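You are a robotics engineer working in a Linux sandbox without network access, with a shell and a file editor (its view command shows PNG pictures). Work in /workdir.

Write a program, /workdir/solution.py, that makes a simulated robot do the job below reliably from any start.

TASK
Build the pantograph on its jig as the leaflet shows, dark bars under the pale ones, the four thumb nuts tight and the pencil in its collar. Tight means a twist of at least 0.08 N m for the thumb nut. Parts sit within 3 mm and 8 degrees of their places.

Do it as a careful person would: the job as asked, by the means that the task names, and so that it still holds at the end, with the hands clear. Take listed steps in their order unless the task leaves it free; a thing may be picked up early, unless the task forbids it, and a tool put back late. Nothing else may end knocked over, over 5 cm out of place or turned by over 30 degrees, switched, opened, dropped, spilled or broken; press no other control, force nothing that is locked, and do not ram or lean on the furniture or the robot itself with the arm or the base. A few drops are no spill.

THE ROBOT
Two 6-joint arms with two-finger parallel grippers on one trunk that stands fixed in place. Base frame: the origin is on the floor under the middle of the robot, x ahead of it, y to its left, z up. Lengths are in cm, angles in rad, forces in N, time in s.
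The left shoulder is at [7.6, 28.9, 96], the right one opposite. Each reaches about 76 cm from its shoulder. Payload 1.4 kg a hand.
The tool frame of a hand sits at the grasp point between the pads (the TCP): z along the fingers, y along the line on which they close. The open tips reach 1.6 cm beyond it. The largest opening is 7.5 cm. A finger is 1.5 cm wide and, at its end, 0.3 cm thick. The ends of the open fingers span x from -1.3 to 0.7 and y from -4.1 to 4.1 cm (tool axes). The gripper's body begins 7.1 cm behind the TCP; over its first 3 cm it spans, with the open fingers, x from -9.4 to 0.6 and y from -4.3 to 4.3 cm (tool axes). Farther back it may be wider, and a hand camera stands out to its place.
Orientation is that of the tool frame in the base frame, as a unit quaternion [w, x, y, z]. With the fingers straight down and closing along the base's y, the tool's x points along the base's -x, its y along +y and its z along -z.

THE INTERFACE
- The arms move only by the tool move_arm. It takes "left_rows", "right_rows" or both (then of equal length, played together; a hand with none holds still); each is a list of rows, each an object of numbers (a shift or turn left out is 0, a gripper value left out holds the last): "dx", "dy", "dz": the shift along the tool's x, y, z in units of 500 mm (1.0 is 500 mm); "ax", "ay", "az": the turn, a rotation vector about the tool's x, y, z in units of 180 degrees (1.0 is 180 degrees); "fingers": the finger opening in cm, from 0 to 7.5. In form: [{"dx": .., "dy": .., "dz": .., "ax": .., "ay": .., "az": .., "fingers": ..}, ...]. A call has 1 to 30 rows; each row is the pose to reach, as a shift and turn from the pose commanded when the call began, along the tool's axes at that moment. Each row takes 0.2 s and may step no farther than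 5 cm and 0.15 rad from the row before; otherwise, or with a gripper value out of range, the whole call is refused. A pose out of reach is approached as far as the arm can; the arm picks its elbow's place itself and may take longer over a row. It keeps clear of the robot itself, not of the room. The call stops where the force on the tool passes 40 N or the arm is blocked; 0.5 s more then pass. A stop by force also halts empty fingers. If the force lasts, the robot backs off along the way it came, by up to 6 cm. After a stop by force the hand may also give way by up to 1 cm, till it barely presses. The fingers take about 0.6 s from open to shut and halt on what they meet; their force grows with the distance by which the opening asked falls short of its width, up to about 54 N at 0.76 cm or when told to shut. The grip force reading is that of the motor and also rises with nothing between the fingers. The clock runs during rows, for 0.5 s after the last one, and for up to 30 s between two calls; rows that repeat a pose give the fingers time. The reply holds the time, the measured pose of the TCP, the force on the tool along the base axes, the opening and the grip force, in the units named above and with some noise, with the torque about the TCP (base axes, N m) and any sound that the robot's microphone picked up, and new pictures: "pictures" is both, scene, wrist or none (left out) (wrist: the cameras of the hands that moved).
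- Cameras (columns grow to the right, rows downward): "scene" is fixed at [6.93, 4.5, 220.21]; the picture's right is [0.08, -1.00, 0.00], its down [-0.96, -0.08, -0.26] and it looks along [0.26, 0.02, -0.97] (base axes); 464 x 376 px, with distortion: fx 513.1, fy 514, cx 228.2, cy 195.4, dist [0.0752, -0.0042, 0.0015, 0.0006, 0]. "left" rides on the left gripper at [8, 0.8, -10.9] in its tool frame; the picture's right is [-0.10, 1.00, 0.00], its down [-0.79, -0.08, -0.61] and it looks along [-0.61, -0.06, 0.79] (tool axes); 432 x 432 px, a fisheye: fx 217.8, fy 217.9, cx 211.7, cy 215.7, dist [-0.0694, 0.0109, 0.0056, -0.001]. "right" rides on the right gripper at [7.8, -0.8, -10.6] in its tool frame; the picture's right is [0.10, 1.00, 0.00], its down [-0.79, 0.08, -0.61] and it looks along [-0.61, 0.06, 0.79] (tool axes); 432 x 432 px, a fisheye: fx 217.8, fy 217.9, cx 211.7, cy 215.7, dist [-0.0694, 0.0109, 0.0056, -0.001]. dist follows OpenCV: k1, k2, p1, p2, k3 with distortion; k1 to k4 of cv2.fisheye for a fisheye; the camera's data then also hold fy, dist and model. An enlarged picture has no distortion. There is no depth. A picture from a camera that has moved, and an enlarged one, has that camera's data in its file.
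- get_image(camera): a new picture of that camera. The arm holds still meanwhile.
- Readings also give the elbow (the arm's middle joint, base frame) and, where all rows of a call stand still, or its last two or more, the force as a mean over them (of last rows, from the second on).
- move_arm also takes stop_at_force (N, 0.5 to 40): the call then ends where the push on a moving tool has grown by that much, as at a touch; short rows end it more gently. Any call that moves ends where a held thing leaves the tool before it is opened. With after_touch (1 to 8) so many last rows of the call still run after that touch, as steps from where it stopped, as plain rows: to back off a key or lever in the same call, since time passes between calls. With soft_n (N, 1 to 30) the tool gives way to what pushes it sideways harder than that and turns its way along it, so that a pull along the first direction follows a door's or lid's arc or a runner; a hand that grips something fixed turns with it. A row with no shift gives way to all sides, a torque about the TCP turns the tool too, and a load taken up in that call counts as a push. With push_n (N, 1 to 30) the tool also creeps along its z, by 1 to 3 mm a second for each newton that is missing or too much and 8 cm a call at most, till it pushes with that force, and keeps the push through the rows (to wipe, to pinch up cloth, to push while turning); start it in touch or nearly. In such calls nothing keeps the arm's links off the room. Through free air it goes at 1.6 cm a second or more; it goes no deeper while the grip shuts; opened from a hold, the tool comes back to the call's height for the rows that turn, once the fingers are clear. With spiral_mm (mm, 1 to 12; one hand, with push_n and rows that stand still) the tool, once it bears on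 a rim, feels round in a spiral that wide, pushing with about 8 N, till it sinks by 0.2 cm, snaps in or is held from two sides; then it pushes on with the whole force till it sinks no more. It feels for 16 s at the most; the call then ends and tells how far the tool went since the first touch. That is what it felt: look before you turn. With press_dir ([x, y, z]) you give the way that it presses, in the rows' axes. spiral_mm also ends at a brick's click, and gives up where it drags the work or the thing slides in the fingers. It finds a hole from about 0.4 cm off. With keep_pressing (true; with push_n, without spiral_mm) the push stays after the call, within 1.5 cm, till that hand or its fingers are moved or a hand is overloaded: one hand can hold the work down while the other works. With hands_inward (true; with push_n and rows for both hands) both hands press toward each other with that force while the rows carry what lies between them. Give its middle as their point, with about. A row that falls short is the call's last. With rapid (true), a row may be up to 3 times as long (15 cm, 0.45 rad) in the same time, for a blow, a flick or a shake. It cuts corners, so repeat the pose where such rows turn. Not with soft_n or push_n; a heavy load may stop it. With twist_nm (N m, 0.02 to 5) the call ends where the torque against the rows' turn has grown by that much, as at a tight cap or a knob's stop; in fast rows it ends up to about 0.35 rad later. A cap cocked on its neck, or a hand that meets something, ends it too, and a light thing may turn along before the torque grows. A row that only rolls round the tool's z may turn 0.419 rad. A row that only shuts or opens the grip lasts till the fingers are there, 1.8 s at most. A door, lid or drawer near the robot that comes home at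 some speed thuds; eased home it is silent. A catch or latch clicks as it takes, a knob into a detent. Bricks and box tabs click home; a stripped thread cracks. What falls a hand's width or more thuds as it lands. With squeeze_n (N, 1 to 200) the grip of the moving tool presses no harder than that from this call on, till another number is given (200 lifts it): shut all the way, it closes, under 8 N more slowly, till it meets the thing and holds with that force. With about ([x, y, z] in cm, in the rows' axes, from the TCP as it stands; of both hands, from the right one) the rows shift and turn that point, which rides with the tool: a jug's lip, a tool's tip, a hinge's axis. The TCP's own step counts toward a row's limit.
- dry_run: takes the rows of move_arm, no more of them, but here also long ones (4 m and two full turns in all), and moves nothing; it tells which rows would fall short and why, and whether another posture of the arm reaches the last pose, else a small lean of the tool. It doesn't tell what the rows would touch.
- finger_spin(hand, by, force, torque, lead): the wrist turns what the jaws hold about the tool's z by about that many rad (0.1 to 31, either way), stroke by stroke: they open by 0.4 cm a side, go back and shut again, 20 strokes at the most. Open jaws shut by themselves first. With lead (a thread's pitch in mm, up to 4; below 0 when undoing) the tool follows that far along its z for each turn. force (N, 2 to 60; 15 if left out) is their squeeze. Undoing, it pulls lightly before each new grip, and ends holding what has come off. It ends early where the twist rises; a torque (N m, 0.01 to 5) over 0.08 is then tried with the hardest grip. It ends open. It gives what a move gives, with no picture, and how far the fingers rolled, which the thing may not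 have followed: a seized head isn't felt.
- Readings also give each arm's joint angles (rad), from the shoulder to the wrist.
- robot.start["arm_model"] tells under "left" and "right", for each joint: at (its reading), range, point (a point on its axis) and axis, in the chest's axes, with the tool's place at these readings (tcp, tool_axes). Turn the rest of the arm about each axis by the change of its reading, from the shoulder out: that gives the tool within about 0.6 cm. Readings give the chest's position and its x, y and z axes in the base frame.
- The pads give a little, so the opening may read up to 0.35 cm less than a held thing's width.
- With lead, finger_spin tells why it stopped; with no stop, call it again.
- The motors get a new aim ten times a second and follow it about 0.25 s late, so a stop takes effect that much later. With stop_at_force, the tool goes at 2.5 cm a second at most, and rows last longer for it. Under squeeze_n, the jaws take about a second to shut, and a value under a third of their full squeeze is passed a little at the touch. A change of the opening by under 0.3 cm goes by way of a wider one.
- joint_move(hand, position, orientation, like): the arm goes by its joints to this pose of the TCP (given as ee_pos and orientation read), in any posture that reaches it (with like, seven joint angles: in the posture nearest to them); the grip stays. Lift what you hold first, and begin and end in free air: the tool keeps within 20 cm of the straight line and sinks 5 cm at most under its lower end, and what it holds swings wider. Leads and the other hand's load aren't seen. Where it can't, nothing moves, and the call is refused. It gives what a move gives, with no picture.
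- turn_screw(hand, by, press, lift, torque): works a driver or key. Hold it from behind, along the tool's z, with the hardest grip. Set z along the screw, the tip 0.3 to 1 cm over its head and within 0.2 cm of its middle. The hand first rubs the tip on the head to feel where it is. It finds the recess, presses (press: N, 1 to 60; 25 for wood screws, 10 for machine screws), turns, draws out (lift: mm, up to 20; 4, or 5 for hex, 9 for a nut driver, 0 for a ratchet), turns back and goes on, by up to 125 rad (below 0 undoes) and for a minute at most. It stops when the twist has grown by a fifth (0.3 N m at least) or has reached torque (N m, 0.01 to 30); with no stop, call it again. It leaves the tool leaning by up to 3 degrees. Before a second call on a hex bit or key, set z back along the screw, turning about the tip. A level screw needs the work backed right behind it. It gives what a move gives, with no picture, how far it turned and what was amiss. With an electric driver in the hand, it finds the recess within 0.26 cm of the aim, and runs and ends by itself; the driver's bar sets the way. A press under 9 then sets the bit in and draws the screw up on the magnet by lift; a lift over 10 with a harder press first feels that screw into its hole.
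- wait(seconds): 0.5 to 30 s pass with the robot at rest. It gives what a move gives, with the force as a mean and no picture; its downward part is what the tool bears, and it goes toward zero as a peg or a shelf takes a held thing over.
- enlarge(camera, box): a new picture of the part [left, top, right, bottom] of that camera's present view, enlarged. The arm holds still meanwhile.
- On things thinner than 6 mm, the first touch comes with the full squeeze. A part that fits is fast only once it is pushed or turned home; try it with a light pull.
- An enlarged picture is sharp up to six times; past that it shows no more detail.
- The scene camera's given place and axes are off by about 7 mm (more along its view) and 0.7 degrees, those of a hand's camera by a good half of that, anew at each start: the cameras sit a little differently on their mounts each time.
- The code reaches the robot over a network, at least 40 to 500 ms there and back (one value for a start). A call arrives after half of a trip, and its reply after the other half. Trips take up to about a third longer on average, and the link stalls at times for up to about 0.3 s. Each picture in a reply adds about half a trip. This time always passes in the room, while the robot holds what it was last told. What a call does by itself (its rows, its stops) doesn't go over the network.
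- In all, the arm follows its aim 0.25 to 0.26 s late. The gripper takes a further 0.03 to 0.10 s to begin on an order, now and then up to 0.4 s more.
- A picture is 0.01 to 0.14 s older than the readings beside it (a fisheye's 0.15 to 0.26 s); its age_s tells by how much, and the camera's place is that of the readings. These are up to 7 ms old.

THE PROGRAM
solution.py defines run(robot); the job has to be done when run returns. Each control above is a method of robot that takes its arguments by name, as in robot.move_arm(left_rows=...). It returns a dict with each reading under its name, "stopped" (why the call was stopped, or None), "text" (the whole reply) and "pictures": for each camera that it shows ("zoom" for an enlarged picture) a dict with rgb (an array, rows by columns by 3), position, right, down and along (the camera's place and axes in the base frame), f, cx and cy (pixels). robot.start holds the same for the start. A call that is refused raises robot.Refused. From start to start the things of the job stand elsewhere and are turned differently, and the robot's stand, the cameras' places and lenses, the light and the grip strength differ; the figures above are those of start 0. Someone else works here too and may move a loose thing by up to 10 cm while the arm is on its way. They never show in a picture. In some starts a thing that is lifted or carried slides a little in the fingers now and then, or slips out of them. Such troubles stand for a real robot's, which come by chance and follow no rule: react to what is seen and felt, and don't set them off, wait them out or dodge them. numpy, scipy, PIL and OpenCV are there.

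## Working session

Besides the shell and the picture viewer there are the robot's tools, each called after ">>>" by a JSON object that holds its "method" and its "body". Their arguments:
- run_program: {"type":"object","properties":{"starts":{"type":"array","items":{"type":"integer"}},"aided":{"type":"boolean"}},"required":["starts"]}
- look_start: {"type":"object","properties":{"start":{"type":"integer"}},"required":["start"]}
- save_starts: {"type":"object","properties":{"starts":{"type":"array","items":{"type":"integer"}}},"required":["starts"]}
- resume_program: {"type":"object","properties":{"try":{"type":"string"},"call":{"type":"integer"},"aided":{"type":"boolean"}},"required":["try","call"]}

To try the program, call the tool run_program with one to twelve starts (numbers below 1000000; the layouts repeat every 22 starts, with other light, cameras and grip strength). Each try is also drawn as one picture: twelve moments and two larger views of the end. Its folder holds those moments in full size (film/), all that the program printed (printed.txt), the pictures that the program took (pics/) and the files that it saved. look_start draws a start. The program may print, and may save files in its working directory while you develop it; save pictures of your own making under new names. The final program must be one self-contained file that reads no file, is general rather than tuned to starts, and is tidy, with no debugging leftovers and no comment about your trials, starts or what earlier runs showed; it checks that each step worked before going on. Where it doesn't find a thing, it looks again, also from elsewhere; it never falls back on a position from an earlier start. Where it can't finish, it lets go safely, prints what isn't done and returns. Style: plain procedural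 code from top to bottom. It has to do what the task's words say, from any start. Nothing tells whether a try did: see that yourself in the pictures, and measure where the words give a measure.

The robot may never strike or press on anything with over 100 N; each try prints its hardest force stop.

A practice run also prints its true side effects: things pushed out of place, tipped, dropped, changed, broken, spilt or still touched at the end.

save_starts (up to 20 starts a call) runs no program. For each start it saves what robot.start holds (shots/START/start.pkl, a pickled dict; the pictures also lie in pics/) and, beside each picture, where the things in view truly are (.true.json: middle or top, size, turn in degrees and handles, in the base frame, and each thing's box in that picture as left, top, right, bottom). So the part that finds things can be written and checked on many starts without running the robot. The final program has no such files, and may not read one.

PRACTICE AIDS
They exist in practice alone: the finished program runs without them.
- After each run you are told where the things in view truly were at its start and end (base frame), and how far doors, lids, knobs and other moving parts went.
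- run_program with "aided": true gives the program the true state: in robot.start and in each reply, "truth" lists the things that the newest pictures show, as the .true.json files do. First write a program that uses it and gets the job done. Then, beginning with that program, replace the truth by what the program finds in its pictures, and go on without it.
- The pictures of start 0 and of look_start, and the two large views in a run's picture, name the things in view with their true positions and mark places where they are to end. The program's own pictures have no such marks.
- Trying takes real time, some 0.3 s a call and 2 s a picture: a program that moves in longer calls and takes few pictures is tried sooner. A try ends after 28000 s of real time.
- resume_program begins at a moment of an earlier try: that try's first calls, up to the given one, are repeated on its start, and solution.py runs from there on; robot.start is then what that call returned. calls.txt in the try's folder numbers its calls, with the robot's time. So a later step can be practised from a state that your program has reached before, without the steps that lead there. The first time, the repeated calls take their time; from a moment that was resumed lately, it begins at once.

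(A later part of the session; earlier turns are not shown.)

```bash
cd /workdir && cat src/55_find.py src/60_plan.py
```

```text
# ---------------------------------------------------------------- finding things

GRID, CORNER, CELLS = 0.25, np.array([5.0, -85.0]), (320, 680)    # a map of the table, seen from above
PLACES = CORNER + GRID * np.moveaxis(np.indices(CELLS), 0, 2)

# How things look from above: their material, and the length, width and height of the patch that it makes.
PATCHES = {"jig": ("wood", 37, 23, BOARD), "long dark bar": ("dark", 24.9, 2, BAR), "long pale bar": ("wood", 24.9, 2, BAR),
           "short dark bar": ("dark", 13.7, 2, BAR), "short pale bar": ("wood", 13.7, 2, BAR),
           "pencil in block": ("red", 4, 0.8, 6.5), "pencil": ("red", 7, 0.7, 0.4),
           "post": ("black", 2.6, 1.8, 1.1), "nut": ("brass", 2, 2, 1.0)}
LOOKOUTS = [(0, 0), (0, -28), (0, 28), (-14, -12), (-14, 12), (12, -14), (12, 14), (-14, -36), (12, -36), (-14, 40), (12, 40)]


def map_cells(points):
    return tuple(np.clip(np.round((points[..., :2] - CORNER) / GRID), 0, np.subtract(CELLS, 1)).astype(int).T)


def paint(image, corners, value):
    """Fills the convex outline of some places on a map."""
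    cv2.fillConvexPoly(image, cv2.convexHull(np.round((corners[:, 1::-1] - CORNER[::-1]) / GRID).astype(np.int32)), value)


def disc(radius):
    return cv2.getStructuringElement(cv2.MORPH_ELLIPSE, (2 * round(radius / GRID) + 1,) * 2)


def onto_level(eye, points, level):
    """Where the lines of sight through some points meet a level."""
    return eye + (points - eye) * (eye[2] - level) / np.maximum(eye[2] - points[..., 2:], 0.3)


def ramp(x, nothing, full):
    return np.clip((x - nothing) / (full - nothing), 0, 1)


def from_above(hand, level):
    """Maps of the materials that a hand's camera sees, and of how well it sees each place past the known things."""
    pic, camera = picture(hand), where(hand + " camera")
    eye = camera[:3, 3]
    pixels = project(pic, apply(inv(camera), np.dstack([PLACES, np.full(CELLS, level)])))
    slant = np.arctan2(norm(PLACES - eye[:2], axis=2), eye[2] - level)
    covered = np.zeros(CELLS, np.uint8)
    for name in filter(shape_of, things):
        for body in shape_of(name)["solids"][name == "jig":]:
            paint(covered, onto_level(eye, apply(where(name), body["corners"]), level), 1)
    weight = in_picture(pic, pixels) * ramp(slant, 1.15, 0.7) * (cv2.dilate(covered, disc(0.4)) == 0)
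    logs = np.log(sample(pic["rgb"], pixels) + 10.0)
    seen = logs[in_picture(pic, pixels) & (slant < 1.45)]
    if len(seen) < 100:
        return dict.fromkeys(("table", *(patch[0] for patch in PATCHES.values())), 0 * weight), 0 * weight
    lightest = seen[seen[:, 2] > np.percentile(seen[:, 2], 97) - 0.3]
    unclipped = lightest[lightest[:, 0] <= max(np.log(255), np.percentile(lightest[:, 0], 10))]
    red, green, blue = np.moveaxis(logs - np.median(unclipped, 0), 2, 0)
    light, warmth, yellow = (red + green + blue) / 3, red - blue, 2 * green - red - blue
    dark = ramp(warmth, 0.1, 0.25) * ramp(light, -0.3, -0.5) * ramp(yellow, 0.05, -0.08)
    return dict(table=ramp(warmth, 0.25, 0.12) * ramp(light, -0.65, -0.45), dark=dark,
                wood=ramp(warmth, 0.12, 0.25) * ramp(red, -0.8, -0.5) * ramp(yellow, -0.15, -0.03) * (1 - dark),
                black=ramp(light, -0.55, -1.0) * ramp(warmth, 0.4, 0.2),
                brass=ramp(warmth, 0.55, 0.8) * ramp(yellow, -0.05, 0.15),
                red=ramp(warmth, 0.3, 0.6) * ramp(yellow, -0.22, -0.4)), weight


def patches(hand, kind):
    """Places on the lines of sight to patches that look like a thing, with their directions; the best first."""
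    material, length, width, height = PATCHES[kind]
    level = TABLE + height + (kind in BARS)
    maps, weight = from_above(hand, level)
    image, ground = maps[material] * (weight > 0), np.maximum(maps["table"], maps["wood"] * (material != "wood"))
    layers = np.float32([image, (1 - ground) * (weight > 0), np.maximum(image, (weight == 0) * ("short" in kind))])
    rim = 2.0 if kind == "jig" else 1.0
    size = round((np.hypot(length, width) / 2 + 3) / GRID)
    x, y = np.mgrid[-size:size + 1, -size:size + 1] * GRID
    yaws = np.linspace(0, np.pi, int(min(2.5 * length, 60)), endpoint=False)
    scores = []
    for yaw in yaws:
        past, beside = abs(x * np.cos(yaw) + y * np.sin(yaw)) - length / 2, abs(y * np.cos(yaw) - x * np.sin(yaw)) - width / 2
        out = np.maximum(past, beside)
        inside, near, far, ends = (area / area.sum() for area in (
            out <= 0, abs(out / rim - 0.6) < 0.4, abs(out - 1.6) < 0.6, (beside < -0.2) & (abs(past - 1.7) < 0.8)))
        kernels = (inside - near, -0.5 * far, -1.6 * ends * (kind in BARS))
        scores.append(sum(cv2.filter2D(layer, -1, kernel) for layer, kernel in zip(layers, kernels) if kernel.any()))
    best, found = np.max(scores, 0), []
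    if kind != "jig":
        best[(weight < 0.4) | on_board(PLACES) & (material == "wood")] = 0
    least = 0.52 if kind == "jig" else 0.44 if kind in BARS else 0.3
    while best.max() > least and len(found) < (8 if kind in ("post", "nut") else 2):
        at = np.unravel_index(best.argmax(), CELLS)
        found.append((np.r_[PLACES[at], level], yaws[np.argmax([score[at] for score in scores])]))
        best[norm(PLACES - PLACES[at], axis=2) < (2.4 if kind in ("post", "nut") else max(4, width / 2))] = 0
    return found


def on_board(places, margin=0.0):
    jig = where("jig")
    return (abs((places[..., :2] - jig[:2, 3]) @ jig[:2, :2]) < np.subtract([18.5, 11.5], margin)).all(-1)


def guesses(kind, eye, place, yaw):
    """The poses that a thing may have if it makes a patch at a place, and the doubt about each."""
    height = PATCHES[kind][3]
    if kind == "jig" or kind in BARS:
        doubt = spread(50, 50, 0.01, 0.05, 0.05, 5) if kind == "jig" else spread(50, 50, 1, 1, 1, 3)
        turns = (0, np.pi) if kind in ("jig", "long pale bar") else (0,)
        return [(upright(place - [0, 0, height], yaw + turn), doubt) for turn in turns]
    level = TABLE + BOARD * on_board(onto_level(eye, place, TABLE + BOARD + height))
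    foot = onto_level(eye, place, level + height) - [0, 0, height]
    poses = []
    for rest in RESTS[kind]:
        turns = range(0, 360, 30) if abs(rest[2, 2]) < 0.5 else (0, 30, 60) if kind == "post" else (0,)
        poses += [upright(foot, yaw + np.radians(turn)) @ rest for turn in turns]
    return [(T, along_axes(T, spread(50, 50, 0.02, 0.2, 0.2, 10))) for T in poses]


def suppose(hand, name, kind, T, doubt):
    """Puts a thing into the belief, on the line of sight from a hand's camera."""
    put(name, kind, None, T, doubt)
    frame = where(name, hand + " camera")
    view = unit(frame[:3, 3]) @ frame[:3, :3]
    across = 1.5 if kind == "jig" else 0.3 if kind in ("post", "nut") else 0.6
    tell(name, hand + " camera", frame, block_diag(np.eye(3) * across ** 2 + np.outer(view, view) * 1e3, np.eye(3) * 10))


def identify(hand, name, kind, place, yaw):
    """Takes a close look at a patch and, if it is the thing, keeps that in the belief."""
    options = guesses(kind, where(hand + " camera")[:3, 3], place, yaw)
    earlier = things.get(name)
    suppose(hand, name, kind, *options[0])
    pics, shares = pictures_of(hand, name), []
    for option in options:
        suppose(hand, name, kind, *option)
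        shares.append(match(hand, name, pics)[0] - 0.08 * (option[0][2, 2] < 0.5))
    suppose(hand, name, kind, *options[np.argmax(shares)])
    if max(shares) > 0.48 and observe(hand, name, pics, (0,)):
        return True
    if earlier:
        put(name, kind, None, earlier["pose"], spread(1, 1, 0.01, 0.05, 0.05, 2))
    else:
        del things[name]
    return False


def missing():
    """The parts that aren't known to be anywhere, as pairs of a name and a kind."""
    parts = [(bar, bar) for bar in sorted(BARS)] + [("pencil", "pencil in block"), ("pencil", "pencil")]
    parts += [(f"{kind} {k}", kind) for kind in ("post", "nut") for k in range(len(SOCKETS))]
    return [(name, kind) for name, kind in parts if name not in things]


def discover(hand):
    """Looks for all missing parts in a hand's view."""
    for kind in dict.fromkeys(kind for _, kind in missing()):
        for place, yaw in patches(hand, kind):
            name = next((name for name, other in missing() if other == kind), None)
            if name and identify(hand, name, kind, place, yaw) and kind == "pencil in block":
                put("block", "block", name, pose(), spread(0.1, 0.1, 0.01, 0.1, 0.1, 0.1))
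                hand_over("block", None, 0)
                things[name]["kind"] = "pencil"
                hand_over(name, None, spread(0.05, 0.05, 0.03, 1, 1, 0), raised(where(name), 0.5))


def overlook(place, hand=None):
    """Brings the camera of the nearer hand to where it sees the table round a place. Gives the hand."""
    hand = hand or min(HANDS, key=lambda hand: norm(place - arms[hand]["base"][:2, 3]))
    base = arms[hand]["base"][:2, 3]
    away = np.clip(place, [25, -60], [70, 60]) - base
    tip = base + unit(away) * np.clip(norm(away) - 6, 26, 48)
    park(other(hand))
    travel(hand, pinch([*tip, TABLE + 19], np.arctan2(away[1], away[0]), 0.3), None if arms[hand]["holds"] else 7.5)
    return hand


def find_jig(near):
    for offset, by in itertools.product(LOOKOUTS[:5], (None, *HANDS)):
        if by is None or offset == (0, 0):
            hand = overlook(near + offset, by)
            if any(identify(hand, "jig", "jig", place, yaw) for place, yaw in patches(hand, "jig")):
                return hand
    raise Mishap("the jig isn't to be seen")


def search(near, found):
    """Looks over the table from one place after another till found() holds."""
    for offset in LOOKOUTS:
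        if found():
            break
        hand = overlook(near + offset)
        look_round(hand)
        discover(hand)


# ---------------------------------------------------------------- planning

TILTS = np.radians([0, 8, 16, 22, 28, 33, 38, 42, 46, -15])


def relief(without, margin, farthest=0.0):
    """The heights of all that stands about, widened by a margin; the leaflet is a slope behind the work."""
    bodies = [apply(where(name), body["corners"]) for name, thing in things.items()
              if thing["kind"] in SHAPES and name not in without and thing["carrier"] not in arms
              for body in SHAPES[thing["kind"]]["solids"]]
    heights = np.full(CELLS, TABLE, np.float32)
    for corners in sorted(bodies, key=lambda corners: corners[:, 2].max()):
        paint(heights, corners, corners[:, 2].max())
    foot = max(where("jig")[0, 3] + 15 if "jig" in things else 0, farthest + 2.5)
    return np.maximum(cv2.dilate(heights, disc(margin)), TABLE + 2.5 * (PLACES[..., 0] - foot))


@functools.cache
def hand_points(opening):
    """Points on the fingers, and a little outside the gripper's body and its camera."""
    points = [(x, side * (opening / 2 + y), z) for side in (-1, 1) for z in np.arange(1.55, -6.5, -0.5)
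              for x in np.linspace(0.55 + 0.1 * (1.55 - z), -0.75 - 1.15 * (1.55 - z), int(7 - 2 * z))
              for y in (0, 0.25 + 0.3 * (1.55 - z))]
    points += box(np.arange(-10, 1.6, 0.7), np.arange(-5.25, 5.3, 0.7), [-5.8])
    points += box(np.arange(1.5, 7, 0.7), np.arange(-2.1, 2.2, 0.7), [-9.5])
    points += box(np.arange(7, 10.6, 0.7), np.arange(-2.1, 2.2, 0.7), [-9.8, -13])
    points = np.array(points + box([-12, -4], [-4, 4], [-14, -22]))
    return points[points[:, 0] + points[:, 2] < np.where(points[:, 2] < -9, -0.6, 9)]


def headroom(points, heights):
    return (points[:, 2] - heights[map_cells(points)]).min()


def pinch(tip, yaw, tilt):
    """The tool's pose with the fingertips at a place, leaning back by tilt from straight down."""
    x = -0.1 + 0.65 * np.clip(tilt / 0.7, -1, 1)
    lowest = ((0.55 if tilt > 0 else -0.75) - x) * np.sin(tilt)
    return upright(np.add(tip, [0, 0, lowest]), yaw) @ pose(rotation([0, np.pi - tilt, 0])) @ shift(-x, 0, -1.6)


def backed(hand, T, height, back=None):
    """A pose raised, and drawn a little toward the arm's base."""
    away = T[:2, 3] - arms[hand]["base"][:2, 3]
    back = height * np.clip((norm(away) - 35) / 80, 0, 0.3) if back is None else back
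    return shift(*(-back * unit(away)), height) @ T


def turns_of(kind):
    """The turns that leave a part looking the same."""
    count = {"post": 4, "nut": 24, "pencil": 24, "long pale bar": 1}.get(kind, 2)
    return [upright((0, 0, 0), 2 * np.pi * k / count) for k in range(count)]


def grips_of(kind, rests):
    """Poses of the tool in a part's frame, for a part that is upright or rests in one of these ways."""
    if kind in BARS:
        places = (0, -2.5, 2.5) if "short" in kind else (-8.4, -5.6, -2.8, 2.8, 5.6, 8.4)
        yaws = (0, np.pi) if kind == "long pale bar" else (0,)
        return [pinch((x, 0, 0.06), yaw, tilt) for x in places for yaw in yaws for tilt in TILTS]
    height = {"post": 1.25, "nut": 0.35, "pencil": 6.0}[kind]
    grips = [pinch((0, 0, height), 0, tilt) for tilt in TILTS]
    grips += [pinch((-0.35 * (kind == "nut"), 0, height), 0, tilt) for tilt in np.radians([49, 52, 58])]
    place = {"post": (0.5, 0, 0.3), "nut": (0, 0, 0.25), "pencil": (1, 0, 0.06)}[kind]
    return grips + [inv(rest) @ pinch(place, yaw, tilt) for rest in rests if rest[2, 2] < 0.5
                    for yaw in (0, np.pi) for tilt in np.radians([-40, -32, 0, 20, 35, 50])]


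def stance_cost(hand, T, opening, maps):
    """How awkward a pose of the tool is; endless if it is out of reach or the hand would hit something."""
    if T[2, 2] > -0.4 or norm(T[:2, 3] - arms[hand]["base"][:2, 3]) > 76:
        return np.inf
    q = joints_for(hand, T)
    if leeway(q) < -0.05:
        return np.inf
    spare = min(leeway(q), leeway(joints_for(hand, backed(hand, T, 8))))
    points = apply(T, hand_points(opening))
    room = headroom(points, maps[0])
    if spare < -0.05 or room < -0.3:
        return np.inf
    return (1.5 * lean(T) ** 2 + 0.4 * q[5] ** 2 + 1.5 * (q[4] - np.pi / 2) ** 2 + 20 * max(0.3 - spare, 0) ** 2
            + 1.5 * (headroom(points, maps[1]) < -0.05) + 15 * (spare < 0) + 30 * (room < -0.05))


def surroundings(name, T):
    return [relief([name], margin, T[0, 3]) for margin in (0.25, 1.0)]


def best_stance(hand, kind, T, grip, maps):
    """The cost of holding a part in a pose with a grip, and the turn of the part that suits best."""
    return min(((stance_cost(hand, T @ turn @ grip, WIDTHS[kind] + 1.4, maps), turn) for turn in turns_of(kind)),
               key=lambda option: option[0])


def stances(kind, grips, T, maps):
    """For each hand and grip, the cost of holding a part in a pose, and the turn of the part that suits best."""
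    costs, turns = zip(*[best_stance(hand, kind, T, grip, maps) for hand in HANDS for grip in grips])
    return np.array(costs), turns


def resting_places(name, rests):
    """Yields poses in which a part can be laid on the bare table or board, the handiest for both arms first."""
    kind, heights = things[name]["kind"], relief([name], 1.5)
    votes, views = cell["table"]
    bare = cv2.erode((votes > 0.5 * views + 0.1).astype(np.uint8), disc(1.0)) > 0
    outline = SHAPES[kind]["edges"][::5, :3]
    sockets = apply(where("jig"), [[*POINTS[socket], 0] for socket in SOCKETS])
    options = [(np.hypot(x - 6, abs(y) + 30) + 6 * abs(np.cos(yaw)) * (kind in BARS), x, y, yaw, k)
               for x in range(20, 60) for y in range(-36, 37, 2) for k, rest in enumerate(rests)
               for yaw in np.radians(range(0, 360 // len(turns_of(kind)), 15) if abs(rest[2, 2]) > 0.5 else range(0, 360, 30))]
    taken = []
    for _, x, y, yaw, k in sorted(options):
        points = apply(upright((x, y, 0), yaw) @ rests[k], outline)
        under, board = map_cells(points), on_board(points, 1.5).all()
        clear = norm(sockets[:, None, :2] - points[:, :2], axis=2).min() > 2.5 if board else bare[under].all()
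        if clear and heights[under].max() < TABLE + BOARD * board + 0.15:
            key = np.array([x, y, 8 * yaw, 9 * k])
            if all(norm(key - earlier) >= 3 for earlier in taken):
                taken.append(key)
                yield upright((x, y, TABLE + BOARD * board), yaw) @ rests[k]


def plan_move(name, goal):
    """The hand and grip to take a part with, and where to set it down for another grip if that serves better."""
    kind, start = things[name]["kind"], where(name)
    rests = [rest for rest in RESTS[kind] if rest[2, 2] > start[2, 2] - 0.8]
    grips = grips_of(kind, rests)
    options = list(itertools.product(HANDS, range(len(grips))))
    extra = np.array([0.02 * grips[k][0, 3] ** 2 + 1.5 * cell["used"].get((name, hand, k), 0) for hand, k in options])
    at_start, turns = stances(kind, grips, start, surroundings(name, start))
    at_goal = stances(kind, grips, goal, surroundings(name, goal))[0] + [6 * lean(grips[k]) ** 2 for _, k in options]
    places, maps = resting_places(name, rests), surroundings(name, pose())
    stops, between, onward = [None], np.zeros((0, len(options))), at_goal[None]
    for enough in (4, 15, 15, 30, 30, 30) if np.isfinite(at_start.min()) and np.isfinite(at_goal.min()) else ():
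        if (at_start + extra + onward).min() < enough:
            break
        for T in itertools.islice(places, 14 * len(rests)):
            stops.append(T)
            between = np.vstack([between, stances(kind, grips, T, maps)[0]])
        for _ in range(4):
            from_stop = 2 + (between + extra + onward.min(0)).min(1)
            onward = np.vstack([at_goal, between + from_stop[:, None]])
    costs = at_start + extra + onward
    stop, option = np.unravel_index(costs.argmin(), costs.shape)
    hand, k = options[option]
    return dict(cost=costs.min(), name=name, hand=hand, grip=turns[option] @ grips[k], stop=stops[stop], key=(name, hand, k))


def travel(hand, T, fingers=None):
    """Takes the tool to a pose in free air, no higher over the things between than is safe."""
    arm, start = arms[hand], where(hand)
    points = hand_points(4.0)
    if arm["holds"]:
        points = np.r_[points, apply(where(arm["holds"], hand), shape_of(arm["holds"])["edges"][::3, :3])]
    heights = relief([], 2.0, max(apply(U, points[points[:, 2] > 0])[:, 0].max() for U in (start, T)))
    routes = []
    for rise, back in itertools.product((0, 2, 4, 7, 10, 14), (0, 2, 6, 12)):
        top = max(start[2, 3], T[2, 3]) + rise
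        vias = [backed(hand, U, top - U[2, 3], back * (norm(U[:2, 3] - arm["base"][:2, 3]) > 30 + back)) for U in (start, T)]
        a, b = (joints_for(hand, via) for via in vias)
        swing = list(np.linspace(a, b, 2 + int(abs(b - a).max() / 0.08)))
        room = min(headroom(apply(tool_at(hand, q, np.zeros(6)), points), heights) for q in swing)
        cost = rise + 0.5 * back + 100 * max(1.5 - room, 0) + 1e4 * max(-min(leeway(a), leeway(b)), 0)
        routes.append((cost, vias, swing))
    _, vias, swing = min(routes, key=lambda route: route[0])
    path = [arm["joints"]]
    for q in straight(hand, start, vias[0], 3) + swing[1:-1] + straight(hand, vias[1], vias[1], 3) + straight(hand, vias[1], T, 3):
        if abs(q - path[-1]).max() > 0.01:
            path.append(q)
    follow(hand, path + [joints_for(hand, T)] * (len(path) == 1), fingers)


def parking(hand):
    """A pose up and out to a hand's own side."""
    side = 1 if hand == "left" else -1
    return pinch(arms[hand]["base"][:3, 3] + [18, 10 * side, -2], 0.4 * side, 0)


def park(hand):
    if norm(difference(parking(hand), where(hand))[:3]) > 4:
        travel(hand, parking(hand))


def other(hand):
    return HANDS[1 - HANDS.index(hand)]
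```

```bash
cd /workdir && cat src/70_work.py src/90_run.py; cat mk.sh dev_tail.py
```

```text
# ---------------------------------------------------------------- picking and placing

def grips_well(hand, kind):
    return -0.45 < arms[hand]["opening"] - WIDTHS[kind] < 0.15


def keep_in_sight(hand, name):
    if not look_at(hand, name):
        forget(name)
        raise Mishap(name + " isn't where it was")


def pick(hand, name, grip):
    kind = things[name]["kind"]
    park(other(hand))
    travel(hand, backed(hand, where(name) @ grip, 8), WIDTHS[kind] + 1.5)
    look_round(hand)
    keep_in_sight(hand, name)
    expect(np.isfinite(stance_cost(hand, where(name) @ grip, WIDTHS[kind] + 1.4, surroundings(name, where(name)))),
           name + " can't be taken this way")
    glide(hand, raised(where(name) @ grip, {"post": 3.6, "pencil": 3.0}.get(kind, 2.2)))
    keep_in_sight(hand, name)
    glide(hand, raised(where(name) @ grip, 0.1), step=0.7)
    look_at(hand, name)
    home_in(hand, where(name) @ grip, (0, 0, 1.2), (0.18, 0.18, 0.12, 2, 2, 3), tries=4)
    shut(hand, 200)
    expect(grips_well(hand, kind), name + " isn't in the fingers")
    hand_over(name, hand, at_pads(name, hand, spread(0.07, 0.3, 0.04, 3, 0.7, 5)))
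    tell(name, hand, inv(grip), at_pads(name, hand, spread(9, 0.06, 9, 0.7, 90, 1)))
    arms[hand].update(holds=name, tries=0)
    glide(hand, raised(where(hand), 5 if kind == "pencil" else 3), step=1.0, touching=True)
    expect(arms[hand]["opening"] > 0.25, name + " has slipped out")
    look_at(hand, name)


def withdraw(hand):
    glide(hand, raised(where(hand), 2), backed(hand, where(hand), 5))
    look_round(hand)


def let_go(hand):
    release(hand, WIDTHS[things[arms[hand]["holds"]]["kind"]] + 1.4)
    arms[hand]["holds"] = None


def lay_down(hand, place=None):
    """Sets down what a hand holds at a place or, if that doesn't suit, wherever there is room."""
    name = arms[hand]["holds"]
    kind, maps = things[name]["kind"], surroundings(name, pose())
    for T in itertools.chain([] if place is None else [place], itertools.islice(resting_places(name, RESTS[kind][:2]), 150)):
        cost, turn = best_stance(hand, kind, T, where(hand, name), maps)
        if cost < (np.inf if T is place else 15):
            break
    else:
        raise Mishap("no room to set down " + name)
    T = T @ turn
    travel(hand, backed(hand, T @ where(hand, name), 4))
    look_round(hand)
    look_at(hand, name)
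    glide(hand, raised(T @ where(hand, name), 1.0))
    glide(hand, raised(T @ where(hand, name), -0.3), step=0.4, touching=True)
    hand_over(name, None, along_axes(T, spread(0.1, 0.1, 0.2, 3, 3, 2)))
    tell(name, None, T, along_axes(T, spread(9, 9, 0.02, 0.2, 0.2, 90)))
    let_go(hand)
    withdraw(hand)
    keep_in_sight(hand, name)


# ---------------------------------------------------------------- mounting

def seat_of(kind, points):
    """A part's place on the jig; for a nut, where it rests on its thread."""
    a, b = POINTS[points[0]], POINTS[points[-1]]
    heights = {"post": SOCKET_FLOOR, "nut": NUT_LOOSE, "pencil": BOARD}
    height = heights.get(kind, SOCKET_FLOOR + BLOCK + BAR * ("pale" in kind))
    return upright([*(a + b) / 2, height], np.arctan2(*(b - a)[::-1]))


def off_seat(name, points):
    """How far, at the most, a part is beside and above its seat."""
    kind = things[name]["kind"]
    holes = np.array([[(k - (len(points) - 1) / 2) * PITCH, 0, 0] for k in range(len(points))])
    T, seat = where(name, "jig"), seat_of(kind, points)
    off = apply(T, holes * np.sign(T[:3, 0] @ seat[:3, 0])) - apply(seat, holes)
    return norm(off[:, :2], axis=1).max(), off[:, 2].max()


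def studs_under(kind, points):
    return [] if kind == "post" else [cell["mounted"]["post", (point,)] for point in points if point in SOCKETS]


def entry(kind, points, seat):
    """The pose of a part where it just begins to go into its seat (a pose on the jig), or over its studs."""
    T = where("jig") @ seat
    if kind == "post":
        return raised(T, BOARD - SOCKET_FLOOR - 0.03)
    if kind == "pencil":
        return pose(T[:3, :3], apply(where("long pale bar"), (PITCH, 0, 1.5)))
    tops = np.array([apply(where(post), (0, 0, STUD)) for post in studs_under(kind, points)])
    places = apply(where("jig"), [[*POINTS[point], 0] for point in points if point in SOCKETS])
    a, b = tops[-1] - tops[0], places[-1] - places[0]
    turn = np.arctan2(np.cross(b, a)[2], a @ b)
    return upright(tops.mean(0), turn) @ shift(*-places.mean(0)[:2], -T[2, 3]) @ T


def insert(hand, name, points, seat):
    """Brings a held part into its seat; where it meets an edge, it is rocked, or lifted and set in anew."""
    kind, studs = things[name]["kind"], studs_under(things[name]["kind"], points)
    tolerance, above, stages, play = {
        "post": ((0.06, 0.06, 0.15, 1.5, 1.5, 2), 0.45, (0,), 0.3),
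        "nut": ((0.06, 0.06, 0.15, 1.5, 1.5, 20), 0.35, (0,), 0.2),
        "pencil": ((0.1, 0.1, 0.2, 1, 1, 20), 0.9, (2.2, 0.6), 0.4)}.get(
        kind, ((0.05, 0.05, 0.15, 1.0, 1.0, 0.45), 0.4, (1.0, 0), 0.4))
    middle = np.mean([POINTS[point] for point in points if point in SOCKETS or kind == "pencil"], 0)
    middle = apply(inv(seat), [*middle, seat[2, 3]])
    socket = points[0] if kind == "post" else None

    def goal(aside=(0, 0)):
        away = seat_place - arms[hand]["base"][:2, 3]
        return shift(*(aside[0] * unit(away) + aside[1] * unit(away)[::-1] * [-1, 1]), 0) @ entry(kind, points, seat) @ where(hand, name)

    def sinks(aside, height):
        depth = entry(kind, points, seat)[2, 3] - (where("jig") @ seat)[2, 3] - height
        glide(hand, raised(goal(aside), -depth - 0.35), step=0.3, touching=True)
        say('stage', height, np.round(off_seat(name, points), 2), state(hand))
        if off_seat(name, points)[1] > height + 0.7 * play:
            rock(hand)
        if height == stages[-1]:
            loosen("jig", 0.02 * stray("jig"))
            look_round(hand)
            if kind in BARS:
                look_at(hand, name)
        beside, over = off_seat(name, points)
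        say('sunk', height, np.round([beside, over], 2), state(hand), truth_near(kind, where(name)[:3, 3]))
        return beside < 0.45 and over < height + play

    seat_place = (where("jig") @ seat)[:2, 3]
    travel(hand, backed(hand, goal(), 3.5))
    loosen(name, 0.04 * stray(name))
    expect(look_round(hand, socket), "the jig isn't where it was")
    expect(look_at(hand, name), name + " has moved in the fingers")
    for post in studs:
        loosen(post, spread(0.02, 0.02, 0.01, 0.5, 0.5, 1))
        look_at(hand, post, strays=(0,))
    if kind == "pencil":
        observe(hand, "long pale bar", close_up(hand, entry(kind, points, seat)[:3, 3], 4), (0,))
    for aside in ((0, 0), (-0.05, 0), (0.1, 0), (0, 0.1), (0, -0.1), (-0.15, 0)):
        expect(leeway(joints_for(hand, goal())) > -0.08, "the seat is out of reach with this grip")
        glide(hand, raised(goal(aside), above + 1.0))
        glide(hand, raised(goal(aside), above + 0.1), step=0.5)
        look_round(hand, socket)
        look_at(hand, name)
        for _ in range(3):
            before = arms[hand]["aim"]
            home_in(hand, goal(aside), apply(where(name, hand), middle), tolerance, above, 5)
            if before is arms[hand]["aim"]:
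                break
            look_round(hand)
        lower_by_shoulder(hand, apply(where(name), middle)[2] - entry(kind, points, seat)[2, 3] + 0.3)
        say('lowered', aside, difference(where(name), entry(kind, points, seat)), state(hand))
        if all(sinks(aside, height) for height in stages):
            return
        glide(hand, raised(where(hand), goal()[2, 3] + above + 1.0 - where(hand)[2, 3]), step=0.5, touching=True)
    raise Mishap(name + " doesn't go in")


def confirm(hand, step):
    """Checks, if need be from further places, that a mounted part sits in its seat; if not, it counts as loose."""
    name, seen = cell["mounted"][step], False
    place = (where("jig") @ seat_of(*step))[:2, 3]
    for offset in (None, (0, 0), (-6, 14), (-6, -14)):
        if offset:
            hand = overlook(place + offset)
            look_round(hand)
        if look_at(hand, name):
            seen = True
            beside, over = off_seat(name, step[1])
            say('confirm', name, np.round([beside, over], 2), truth_near(step[0], where(name)[:3, 3]))
            if beside < 0.45 and over < 0.4:
                return hand
    del cell["mounted"][step]
    if seen:
        hand_over(name, None, stray(name) / 4)
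    else:
        forget(name)
    raise Mishap(name + " isn't in its seat")


def mount(step):
    """Takes a part one move further toward its seat."""
    kind, points = step
    seat = seat_of(kind, points)
    hand = next((hand for hand in HANDS if arms[hand]["holds"]), None)
    if hand is None:
        def loose():
            return [name for name, thing in things.items() if thing["kind"] == kind and thing["carrier"] is None]

        search(where("jig")[:2, 3], loose)
        expect(loose(), f"no {kind} is to be seen")
        plan = min((plan_move(name, where("jig") @ seat) for name in loose()), key=lambda plan: plan["cost"])
        say('PLAN', step, plan['key'], round(plan['cost'], 1), 'tilt', np.degrees(lean(where(plan['name']) @ plan['grip'])).round(), plan['grip'][:3, 3], None if plan['stop'] is None else untwist(plan['stop']))
        expect(np.isfinite(plan["cost"]), f"no {kind} can be brought to its seat")
        cell["used"][plan["key"]] = cell["used"].get(plan["key"], 0) + 1
        hand = plan["hand"]
        pick(hand, plan["name"], plan["grip"])
        if plan["stop"] is not None:
            return lay_down(hand, plan["stop"])
    name, place = arms[hand]["holds"], where("jig") @ seat
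    park(other(hand))
    cost, turn = best_stance(hand, kind, place, where(hand, name), surroundings(name, place))
    arms[hand]["tries"] += 1
    if things[name]["kind"] != kind or not np.isfinite(cost) or (arms[hand]["tries"] > 2 and kind != "pencil"):
        return lay_down(hand)
    insert(hand, name, points, seat @ turn)
    let_go(hand)
    doubts = {"post": spread(0.04, 0.04, 0.01, 0.2, 0.2, 1.5), "nut": spread(0.06, 0.06, 0.05, 1, 1, 1),
              "pencil": spread(0.12, 0.12, 0.05, 1.5, 1.5, 1)}
    put(name, kind, "jig", seat @ turn, doubts.get(kind, spread(0.06, 0.06, 0.03, 0.5, 0.2, 0.3)))
    cell["mounted"][step] = name
    withdraw(hand)
    confirm(hand, step)


# ---------------------------------------------------------------- the nuts

def stroke_plan(name, post):
    """The hand, its tilt and the first and last yaw of the longest stroke that it can turn a nut by."""
    place = where(name)[:2, 3]
    maps = [relief([name, post], 0.5)] * 2
    strokes = []
    for hand, tilt in itertools.product(HANDS, TILTS):
        away = place - arms[hand]["base"][:2, 3]
        yaws = np.arctan2(away[1], away[0]) + np.radians(np.arange(120, -121, -4))
        poses = [pinch([*place, TABLE + NUT_TIGHT + 0.35], yaw, tilt) for yaw in yaws]
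        free = [stance_cost(hand, T, 4.4, maps) < 15 and leeway(joints_for(hand, T) - [0, 0, 0.05, 0, 0, 0]) > 0.03
                for T in poses]
        for usable, run in itertools.groupby(zip(free, yaws), lambda pair: pair[0]):
            run = [yaw for _, yaw in run]
            if usable and len(run) > 5:
                strokes.append(((run[0] - run[-1]) * (1 - 0.8 * abs(tilt)), hand, tilt, run[0], run[-1]))
    expect(strokes, name + " can't be turned where it is")
    return max(strokes)[1:]


def tighten(step):
    """Turns a nut stroke by stroke till its twist has risen twice running, and sees that it is down on the bar."""
    name = cell["mounted"][step]
    hand, tilt, first, last = stroke_plan(name, studs_under(*step)[0])
    say('strokes', hand, np.degrees([tilt, first, last]))

    def at(yaw, height=0.0):
        return pinch([*where(name)[:2, 3], where("jig")[2, 3] + NUT_TIGHT + 0.55 + height], yaw, tilt)

    def swing(start, end, pace, dip, **options):
        yaws = np.linspace(start, end, 2 + int(abs(end - start) / pace))
        poses = [at(yaw, -dip * min(abs(yaw - start), 1)) for yaw in yaws]
        return follow(hand, [arms[hand]["joints"]] + through(hand, poses), rapid=True, **options)

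    park(other(hand))
    travel(hand, backed(hand, at(first), 4), 4.4)
    expect(look_round(hand) and look_at(hand, name), name + " isn't to be seen on its post")
    glide(hand, at(first, 1.8), at(first, 0.1), step=0.8)
    firm = 0
    for stroke in range(int(55 / (first - last)) + 3):
        if stroke % 5 == 0:
            look_round(hand)
            look_at(hand, name)
        home_in(hand, at(first), (0, 0, 1.2), (0.25, 0.25, 0.2, 2.5, 2.5, 20), tries=3)
        shut(hand, 20)
        expect(grips_well(hand, "nut"), name + " isn't between the fingers")
        reply = swing(first, max(last, first - 1.2) if firm else last, 0.22, 0.15, touching=True, twist_nm=0.16)
        firm = firm + 1 if reply["stopped"] or reply[hand + "_ft_torque"][2] > 0.17 else 0
        turned = (first - yaw_of(where(hand)[:, 1:]) + np.pi / 2 + 0.5) % (2 * np.pi) - 0.5
        say('turned', round(turned, 2), firm, where(name, 'jig')[2, 3].round(2), difference(where(hand), at(first - turned))[:3].round(2), state(hand), reply[hand + '_ft_torque'], reply[hand + '_finger_force'], truth_near('nut', where(name)[:3, 3]), truth_near('post', where(name)[:3, 3]))
        release(hand, 4.4)
        drop = np.clip(where(name, "jig")[2, 3] - NUT_TIGHT, 0, THREAD * max(turned, 0) / (2 * np.pi))
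        hand_over(name, "jig", spread(0.015, 0.015, drop / 2, 0.3, 0.3, 0), raised(where(name), -drop))
        loosen("jig", 0.005 * stray("jig"))
        if firm == 2:
            break
        swing(first - turned, first, 0.36, 0)
    withdraw(hand)
    confirm(hand, step)
    expect(firm == 2 and where(name, "jig")[2, 3] < NUT_TIGHT + 0.3, name + " isn't tight yet")
    cell["tight"].add(name)


# ---------------------------------------------------------------- the job

def calibrate(hand):
    """Looks at the fingers and the jig from three places, which tells the errors of an arm and its camera."""
    park(other(hand))
    away = where("jig")[:2, 3] - arms[hand]["base"][:2, 3]
    for reach, height, yaw, opening in ((-14, 18, 0, 6.0), (-8, 14, 0.7, 3.0), (-12, 13, -0.7, 4.5)):
        place = arms[hand]["base"][:2, 3] + unit(away) * np.clip(norm(away) + reach, 24, 56 + reach)
        travel(hand, pinch([*place, TABLE + height], np.arctan2(away[1], away[0]) + yaw, 0.2), opening)
        observe(hand, hand, close_up(hand, apply(where(hand), (0, 0, -1)), 2.5 + opening / 2), (0,))
        expect(look_round(hand) or look_at(hand, "jig") or yaw, "the jig isn't where it was")


def survey():
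    for hand in HANDS:
        glide(hand, parking(hand), step=4)
    find_jig(np.array([48.0, 0.0]))
    for hand in HANDS:
        calibrate(hand)
    search(where("jig")[:2, 3], lambda: not missing())


def clear_hands():
    """Sees what the hands still hold, and lifts them out of the work."""
    for hand, arm in arms.items():
        low = where(hand)[2, 3] < TABLE + 12
        if arm["holds"]:
            shut(hand, 200)
            if arm["opening"] < 0.25:
                forget(arm["holds"])
                arm["holds"] = None
        elif low:
            release(hand, min(arm["opening"] + 1.4, max(arm["opening"], 3.8)))
        if low:
            glide(hand, raised(where(hand), 3), backed(hand, where(hand), 7), touching=True)


def take_stock():
    """Checks from above where the jig is and that the uppermost parts on it are in place; seeks what was lost."""
    hand = overlook(where("jig")[:2, 3])
    if not look_at(hand, "jig"):
        hand = find_jig(where("jig")[:2, 3])
    for k, step in enumerate(STEPS):
        if step in cell["mounted"] and not any(set(step[1]) & set(later[1]) for later in STEPS[k + 1:] if later in cell["mounted"]):
            hand = confirm(hand, step)
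    if "last seen" in cell:
        search(cell.pop("last seen"), lambda: not missing())


def undone():
    return [step for step in STEPS if step not in cell["mounted"]
            or (step[0] == "nut" and cell["mounted"][step] not in cell["tight"])]


def attempt(action, *arguments):
    """Does something and tells whether it worked."""
    try:
        action(*arguments)
    except (Mishap, cell["robot"].Refused) as trouble:
        print("Trouble:", trouble)
        say("TROUBLE", trouble)
        return False
    return True


def build():
    tries = dict.fromkeys(STEPS, 0)
    while undone() and tries[undone()[0]] < 12:
        step = undone()[0]
        tries[step] += 1
        if not attempt(tighten if step in cell["mounted"] else mount, step) or not undone():
            any(attempt(clear_hands) and attempt(take_stock) for _ in range(4))


def run(robot):
    begin(robot)
    if any(attempt(survey) for _ in range(3)):
        build()
    for hand, arm in arms.items():
        if arm["holds"] and not attempt(lay_down, hand):
            attempt(clear_hands)
        attempt(park, hand)
    for kind, points in undone():
        print("Not done:", kind, "at", " and ".join(points))
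#!/bin/bash
# mk.sh [extra files]: dev build
cd /workdir; cat src/*.py "$@" dev_tail.py > solution.py; python3 -c "import solution"


# ================= DEV ONLY
import pickle, time, traceback, copy
np.set_printoptions(suppress=True, linewidth=220, precision=3)
LOG = []
def say(*a): print(f"[{DEV['n']} {DEV['t']:.0f}s]", *a, file=open('say.txt', 'a'))
DEV = dict(n=0, t=0, truth=[])
class Proxy:
    def __init__(s, r): s._r = r; s.start = r.start; s.Refused = r.Refused
    def __getattr__(s, name):
        def f(**kw):
            r = getattr(s._r, name)(**kw); DEV['n'] += 1; DEV['t'] = r.get('t', DEV['t'])
            if r.get('truth'): DEV['truth'] = r['truth']
            for k, p in r['pictures'].items():
                p['id'] = f"{DEV['n']}_{k}"
            LOG.append(dict(k='call', n=DEV['n'], name=name, kw={k: (len(v) if 'rows' in k else v) for k, v in kw.items()}, r={k: v for k, v in r.items() if k != 'pictures'},
                            pics={p['id']: dict(p, rgb=cv2.imencode('.jpg', p['rgb'], [1, 97, cv2.IMWRITE_JPEG_SAMPLING_FACTOR, cv2.IMWRITE_JPEG_SAMPLING_FACTOR_444])[1]) for p in r['pictures'].values()}))
            if 'sound' in r['text'] or 'out of reach' in r['text']: say('NOTE', [x[:200] for x in r['text'].split('\n') if 'sound' in x or 'out of reach' in x])
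            if r.get('stopped'): say('STOPPED', name, r['stopped'])
            return r
        return f
_match, _observe, _send, _home_in, _learn, _identify, _patches = match, observe, send, home_in, learn, identify, patches
def match(hand, name, pics, moved=0.0):
    C = inv(where(hand + ' camera')); met, lesson = _match(hand, name, pics, moved); f = C @ where(name)
    scene = {o: (things[o]['kind'], arms[o]['opening'] if o in arms else None, C @ where(o)) for o in things if shape_of(o)}
    DEV.setdefault('m', []).append((lesson[0], dict(k='obs', n=DEV['n'], name=name, pics=[p.get('id') for p in pics], scene=scene, frame=f, doubt=lesson[1], found=f @ twist(lesson[2]), after=lesson[3], met=met, camera=inv(C))))
    return met, lesson
def learn(H, *a):
    DEV['H'] = H; _learn(H, *a)
def observe(hand, name, pics, *a, **k):
    DEV['m'] = []; seen = _observe(hand, name, pics, *a, **k)
    i = [j for j, m in enumerate(DEV['m']) if m[0] is DEV['H']][0] if seen else 0; l = DEV['m'][i][1]; v = untwist(inv(l['frame']) @ l['found']); l['T'] = where(name); LOG.append(l)
    say('  obs', hand[0], name, '' if seen else 'UNSEEN', 'STRAY%d' % i if i else '', 'met', np.round([m[1]['met'] for m in DEV['m']], 2), 'd', v[:3].round(2), np.degrees(v[3:]).round(1), f"chi {np.sqrt(v @ inv(l['doubt']) @ v):.1f} at", l['T'][:3, 3].round(2))
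    return seen
def identify(hand, name, kind, place, yaw):
    DEV['m'] = ms = []; ok = _identify(hand, name, kind, place, yaw)
    if not ok: LOG.append(max((m[1] for m in ms), key=lambda l: l['met']))
    say('ident', hand[0], name, '|', kind, ok, place.round(1), np.sort(np.round([m[1]['met'] for m in ms], 2))[::-1][:3], *([where(name)[:3, 3].round(1), np.degrees([yaw_of(where(name)), np.pi - lean(where(name))]).round()] if ok else []), truth_near(kind.replace(' in block', ' stub'), place))
    return ok
def patches(hand, kind):
    out = _patches(hand, kind)
    if DEV.get('snap') != DEV['t']: DEV['snap'] = DEV['t']; snap(hand)
    return out
def snap(hand=None):
    LOG.append(dict(k='snap', n=DEV['n'], hand=hand, things=copy.deepcopy(things), arms=copy.deepcopy(arms), pics={k: p['id'] for k, p in cell['pictures'].items()},
        cell={k: (v.astype(np.float16) if k == 'table' else copy.deepcopy(v)) for k, v in cell.items() if k not in ('robot', 'pictures')}))
_mount = mount
def mount(step):
    snap(); _mount(step)
def send(hand, aims, *a, **k):
    q0, a0 = arms[hand]['joints'], arms[hand]['aim']; r = _send(hand, aims, *a, **k)
    LOG.append(dict(k='send', n=DEV['n'], hand=hand, q0=q0, a0=a0, aims=aims, q=arms[hand]['joints'], T=where(hand), nudge=DEV.get('nudge'))); return r
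def home_in(hand, goal, point, *a, **k):
    n = DEV['n']; e0 = miss(hand, goal, point)[0]; DEV['nudge'] = True; out = _home_in(hand, goal, point, *a, **k); DEV['nudge'] = False; e = miss(hand, goal, point)[0]
    say('  home', hand, DEV['n'] - n, 'nudges', f'{out:.1f}', 'from', e0[:3].round(2), 'to', e[:3].round(2), np.degrees(e[3:]).round(1)); return out
def truth_near(word, place):
    c = [t for t in DEV['truth'] if word in t['name']]
    if not c: return None
    t = min(c, key=lambda t: norm(np.array(t['centre']) - place)); return t['centre'][:2], t['foot_top_z'], t['yaw'], t['tilt']
def state(h): return f"lag {np.degrees(arms[h]['aim'] - arms[h]['joints']).round(1)} F {arms[h]['force']} w {arms[h]['opening']}"
_run = run
def run(robot):
    t0 = time.time(); LOG.append(dict(k='start', n=0, start=robot.start))
    try: _run(Proxy(robot))
    except Exception: say(traceback.format_exc()); print(traceback.format_exc()[-600:])
    finally:
        say('wall', time.time() - t0, 'cpu', time.process_time())
        pickle.dump(LOG, open('log.pkl', 'wb'))
```

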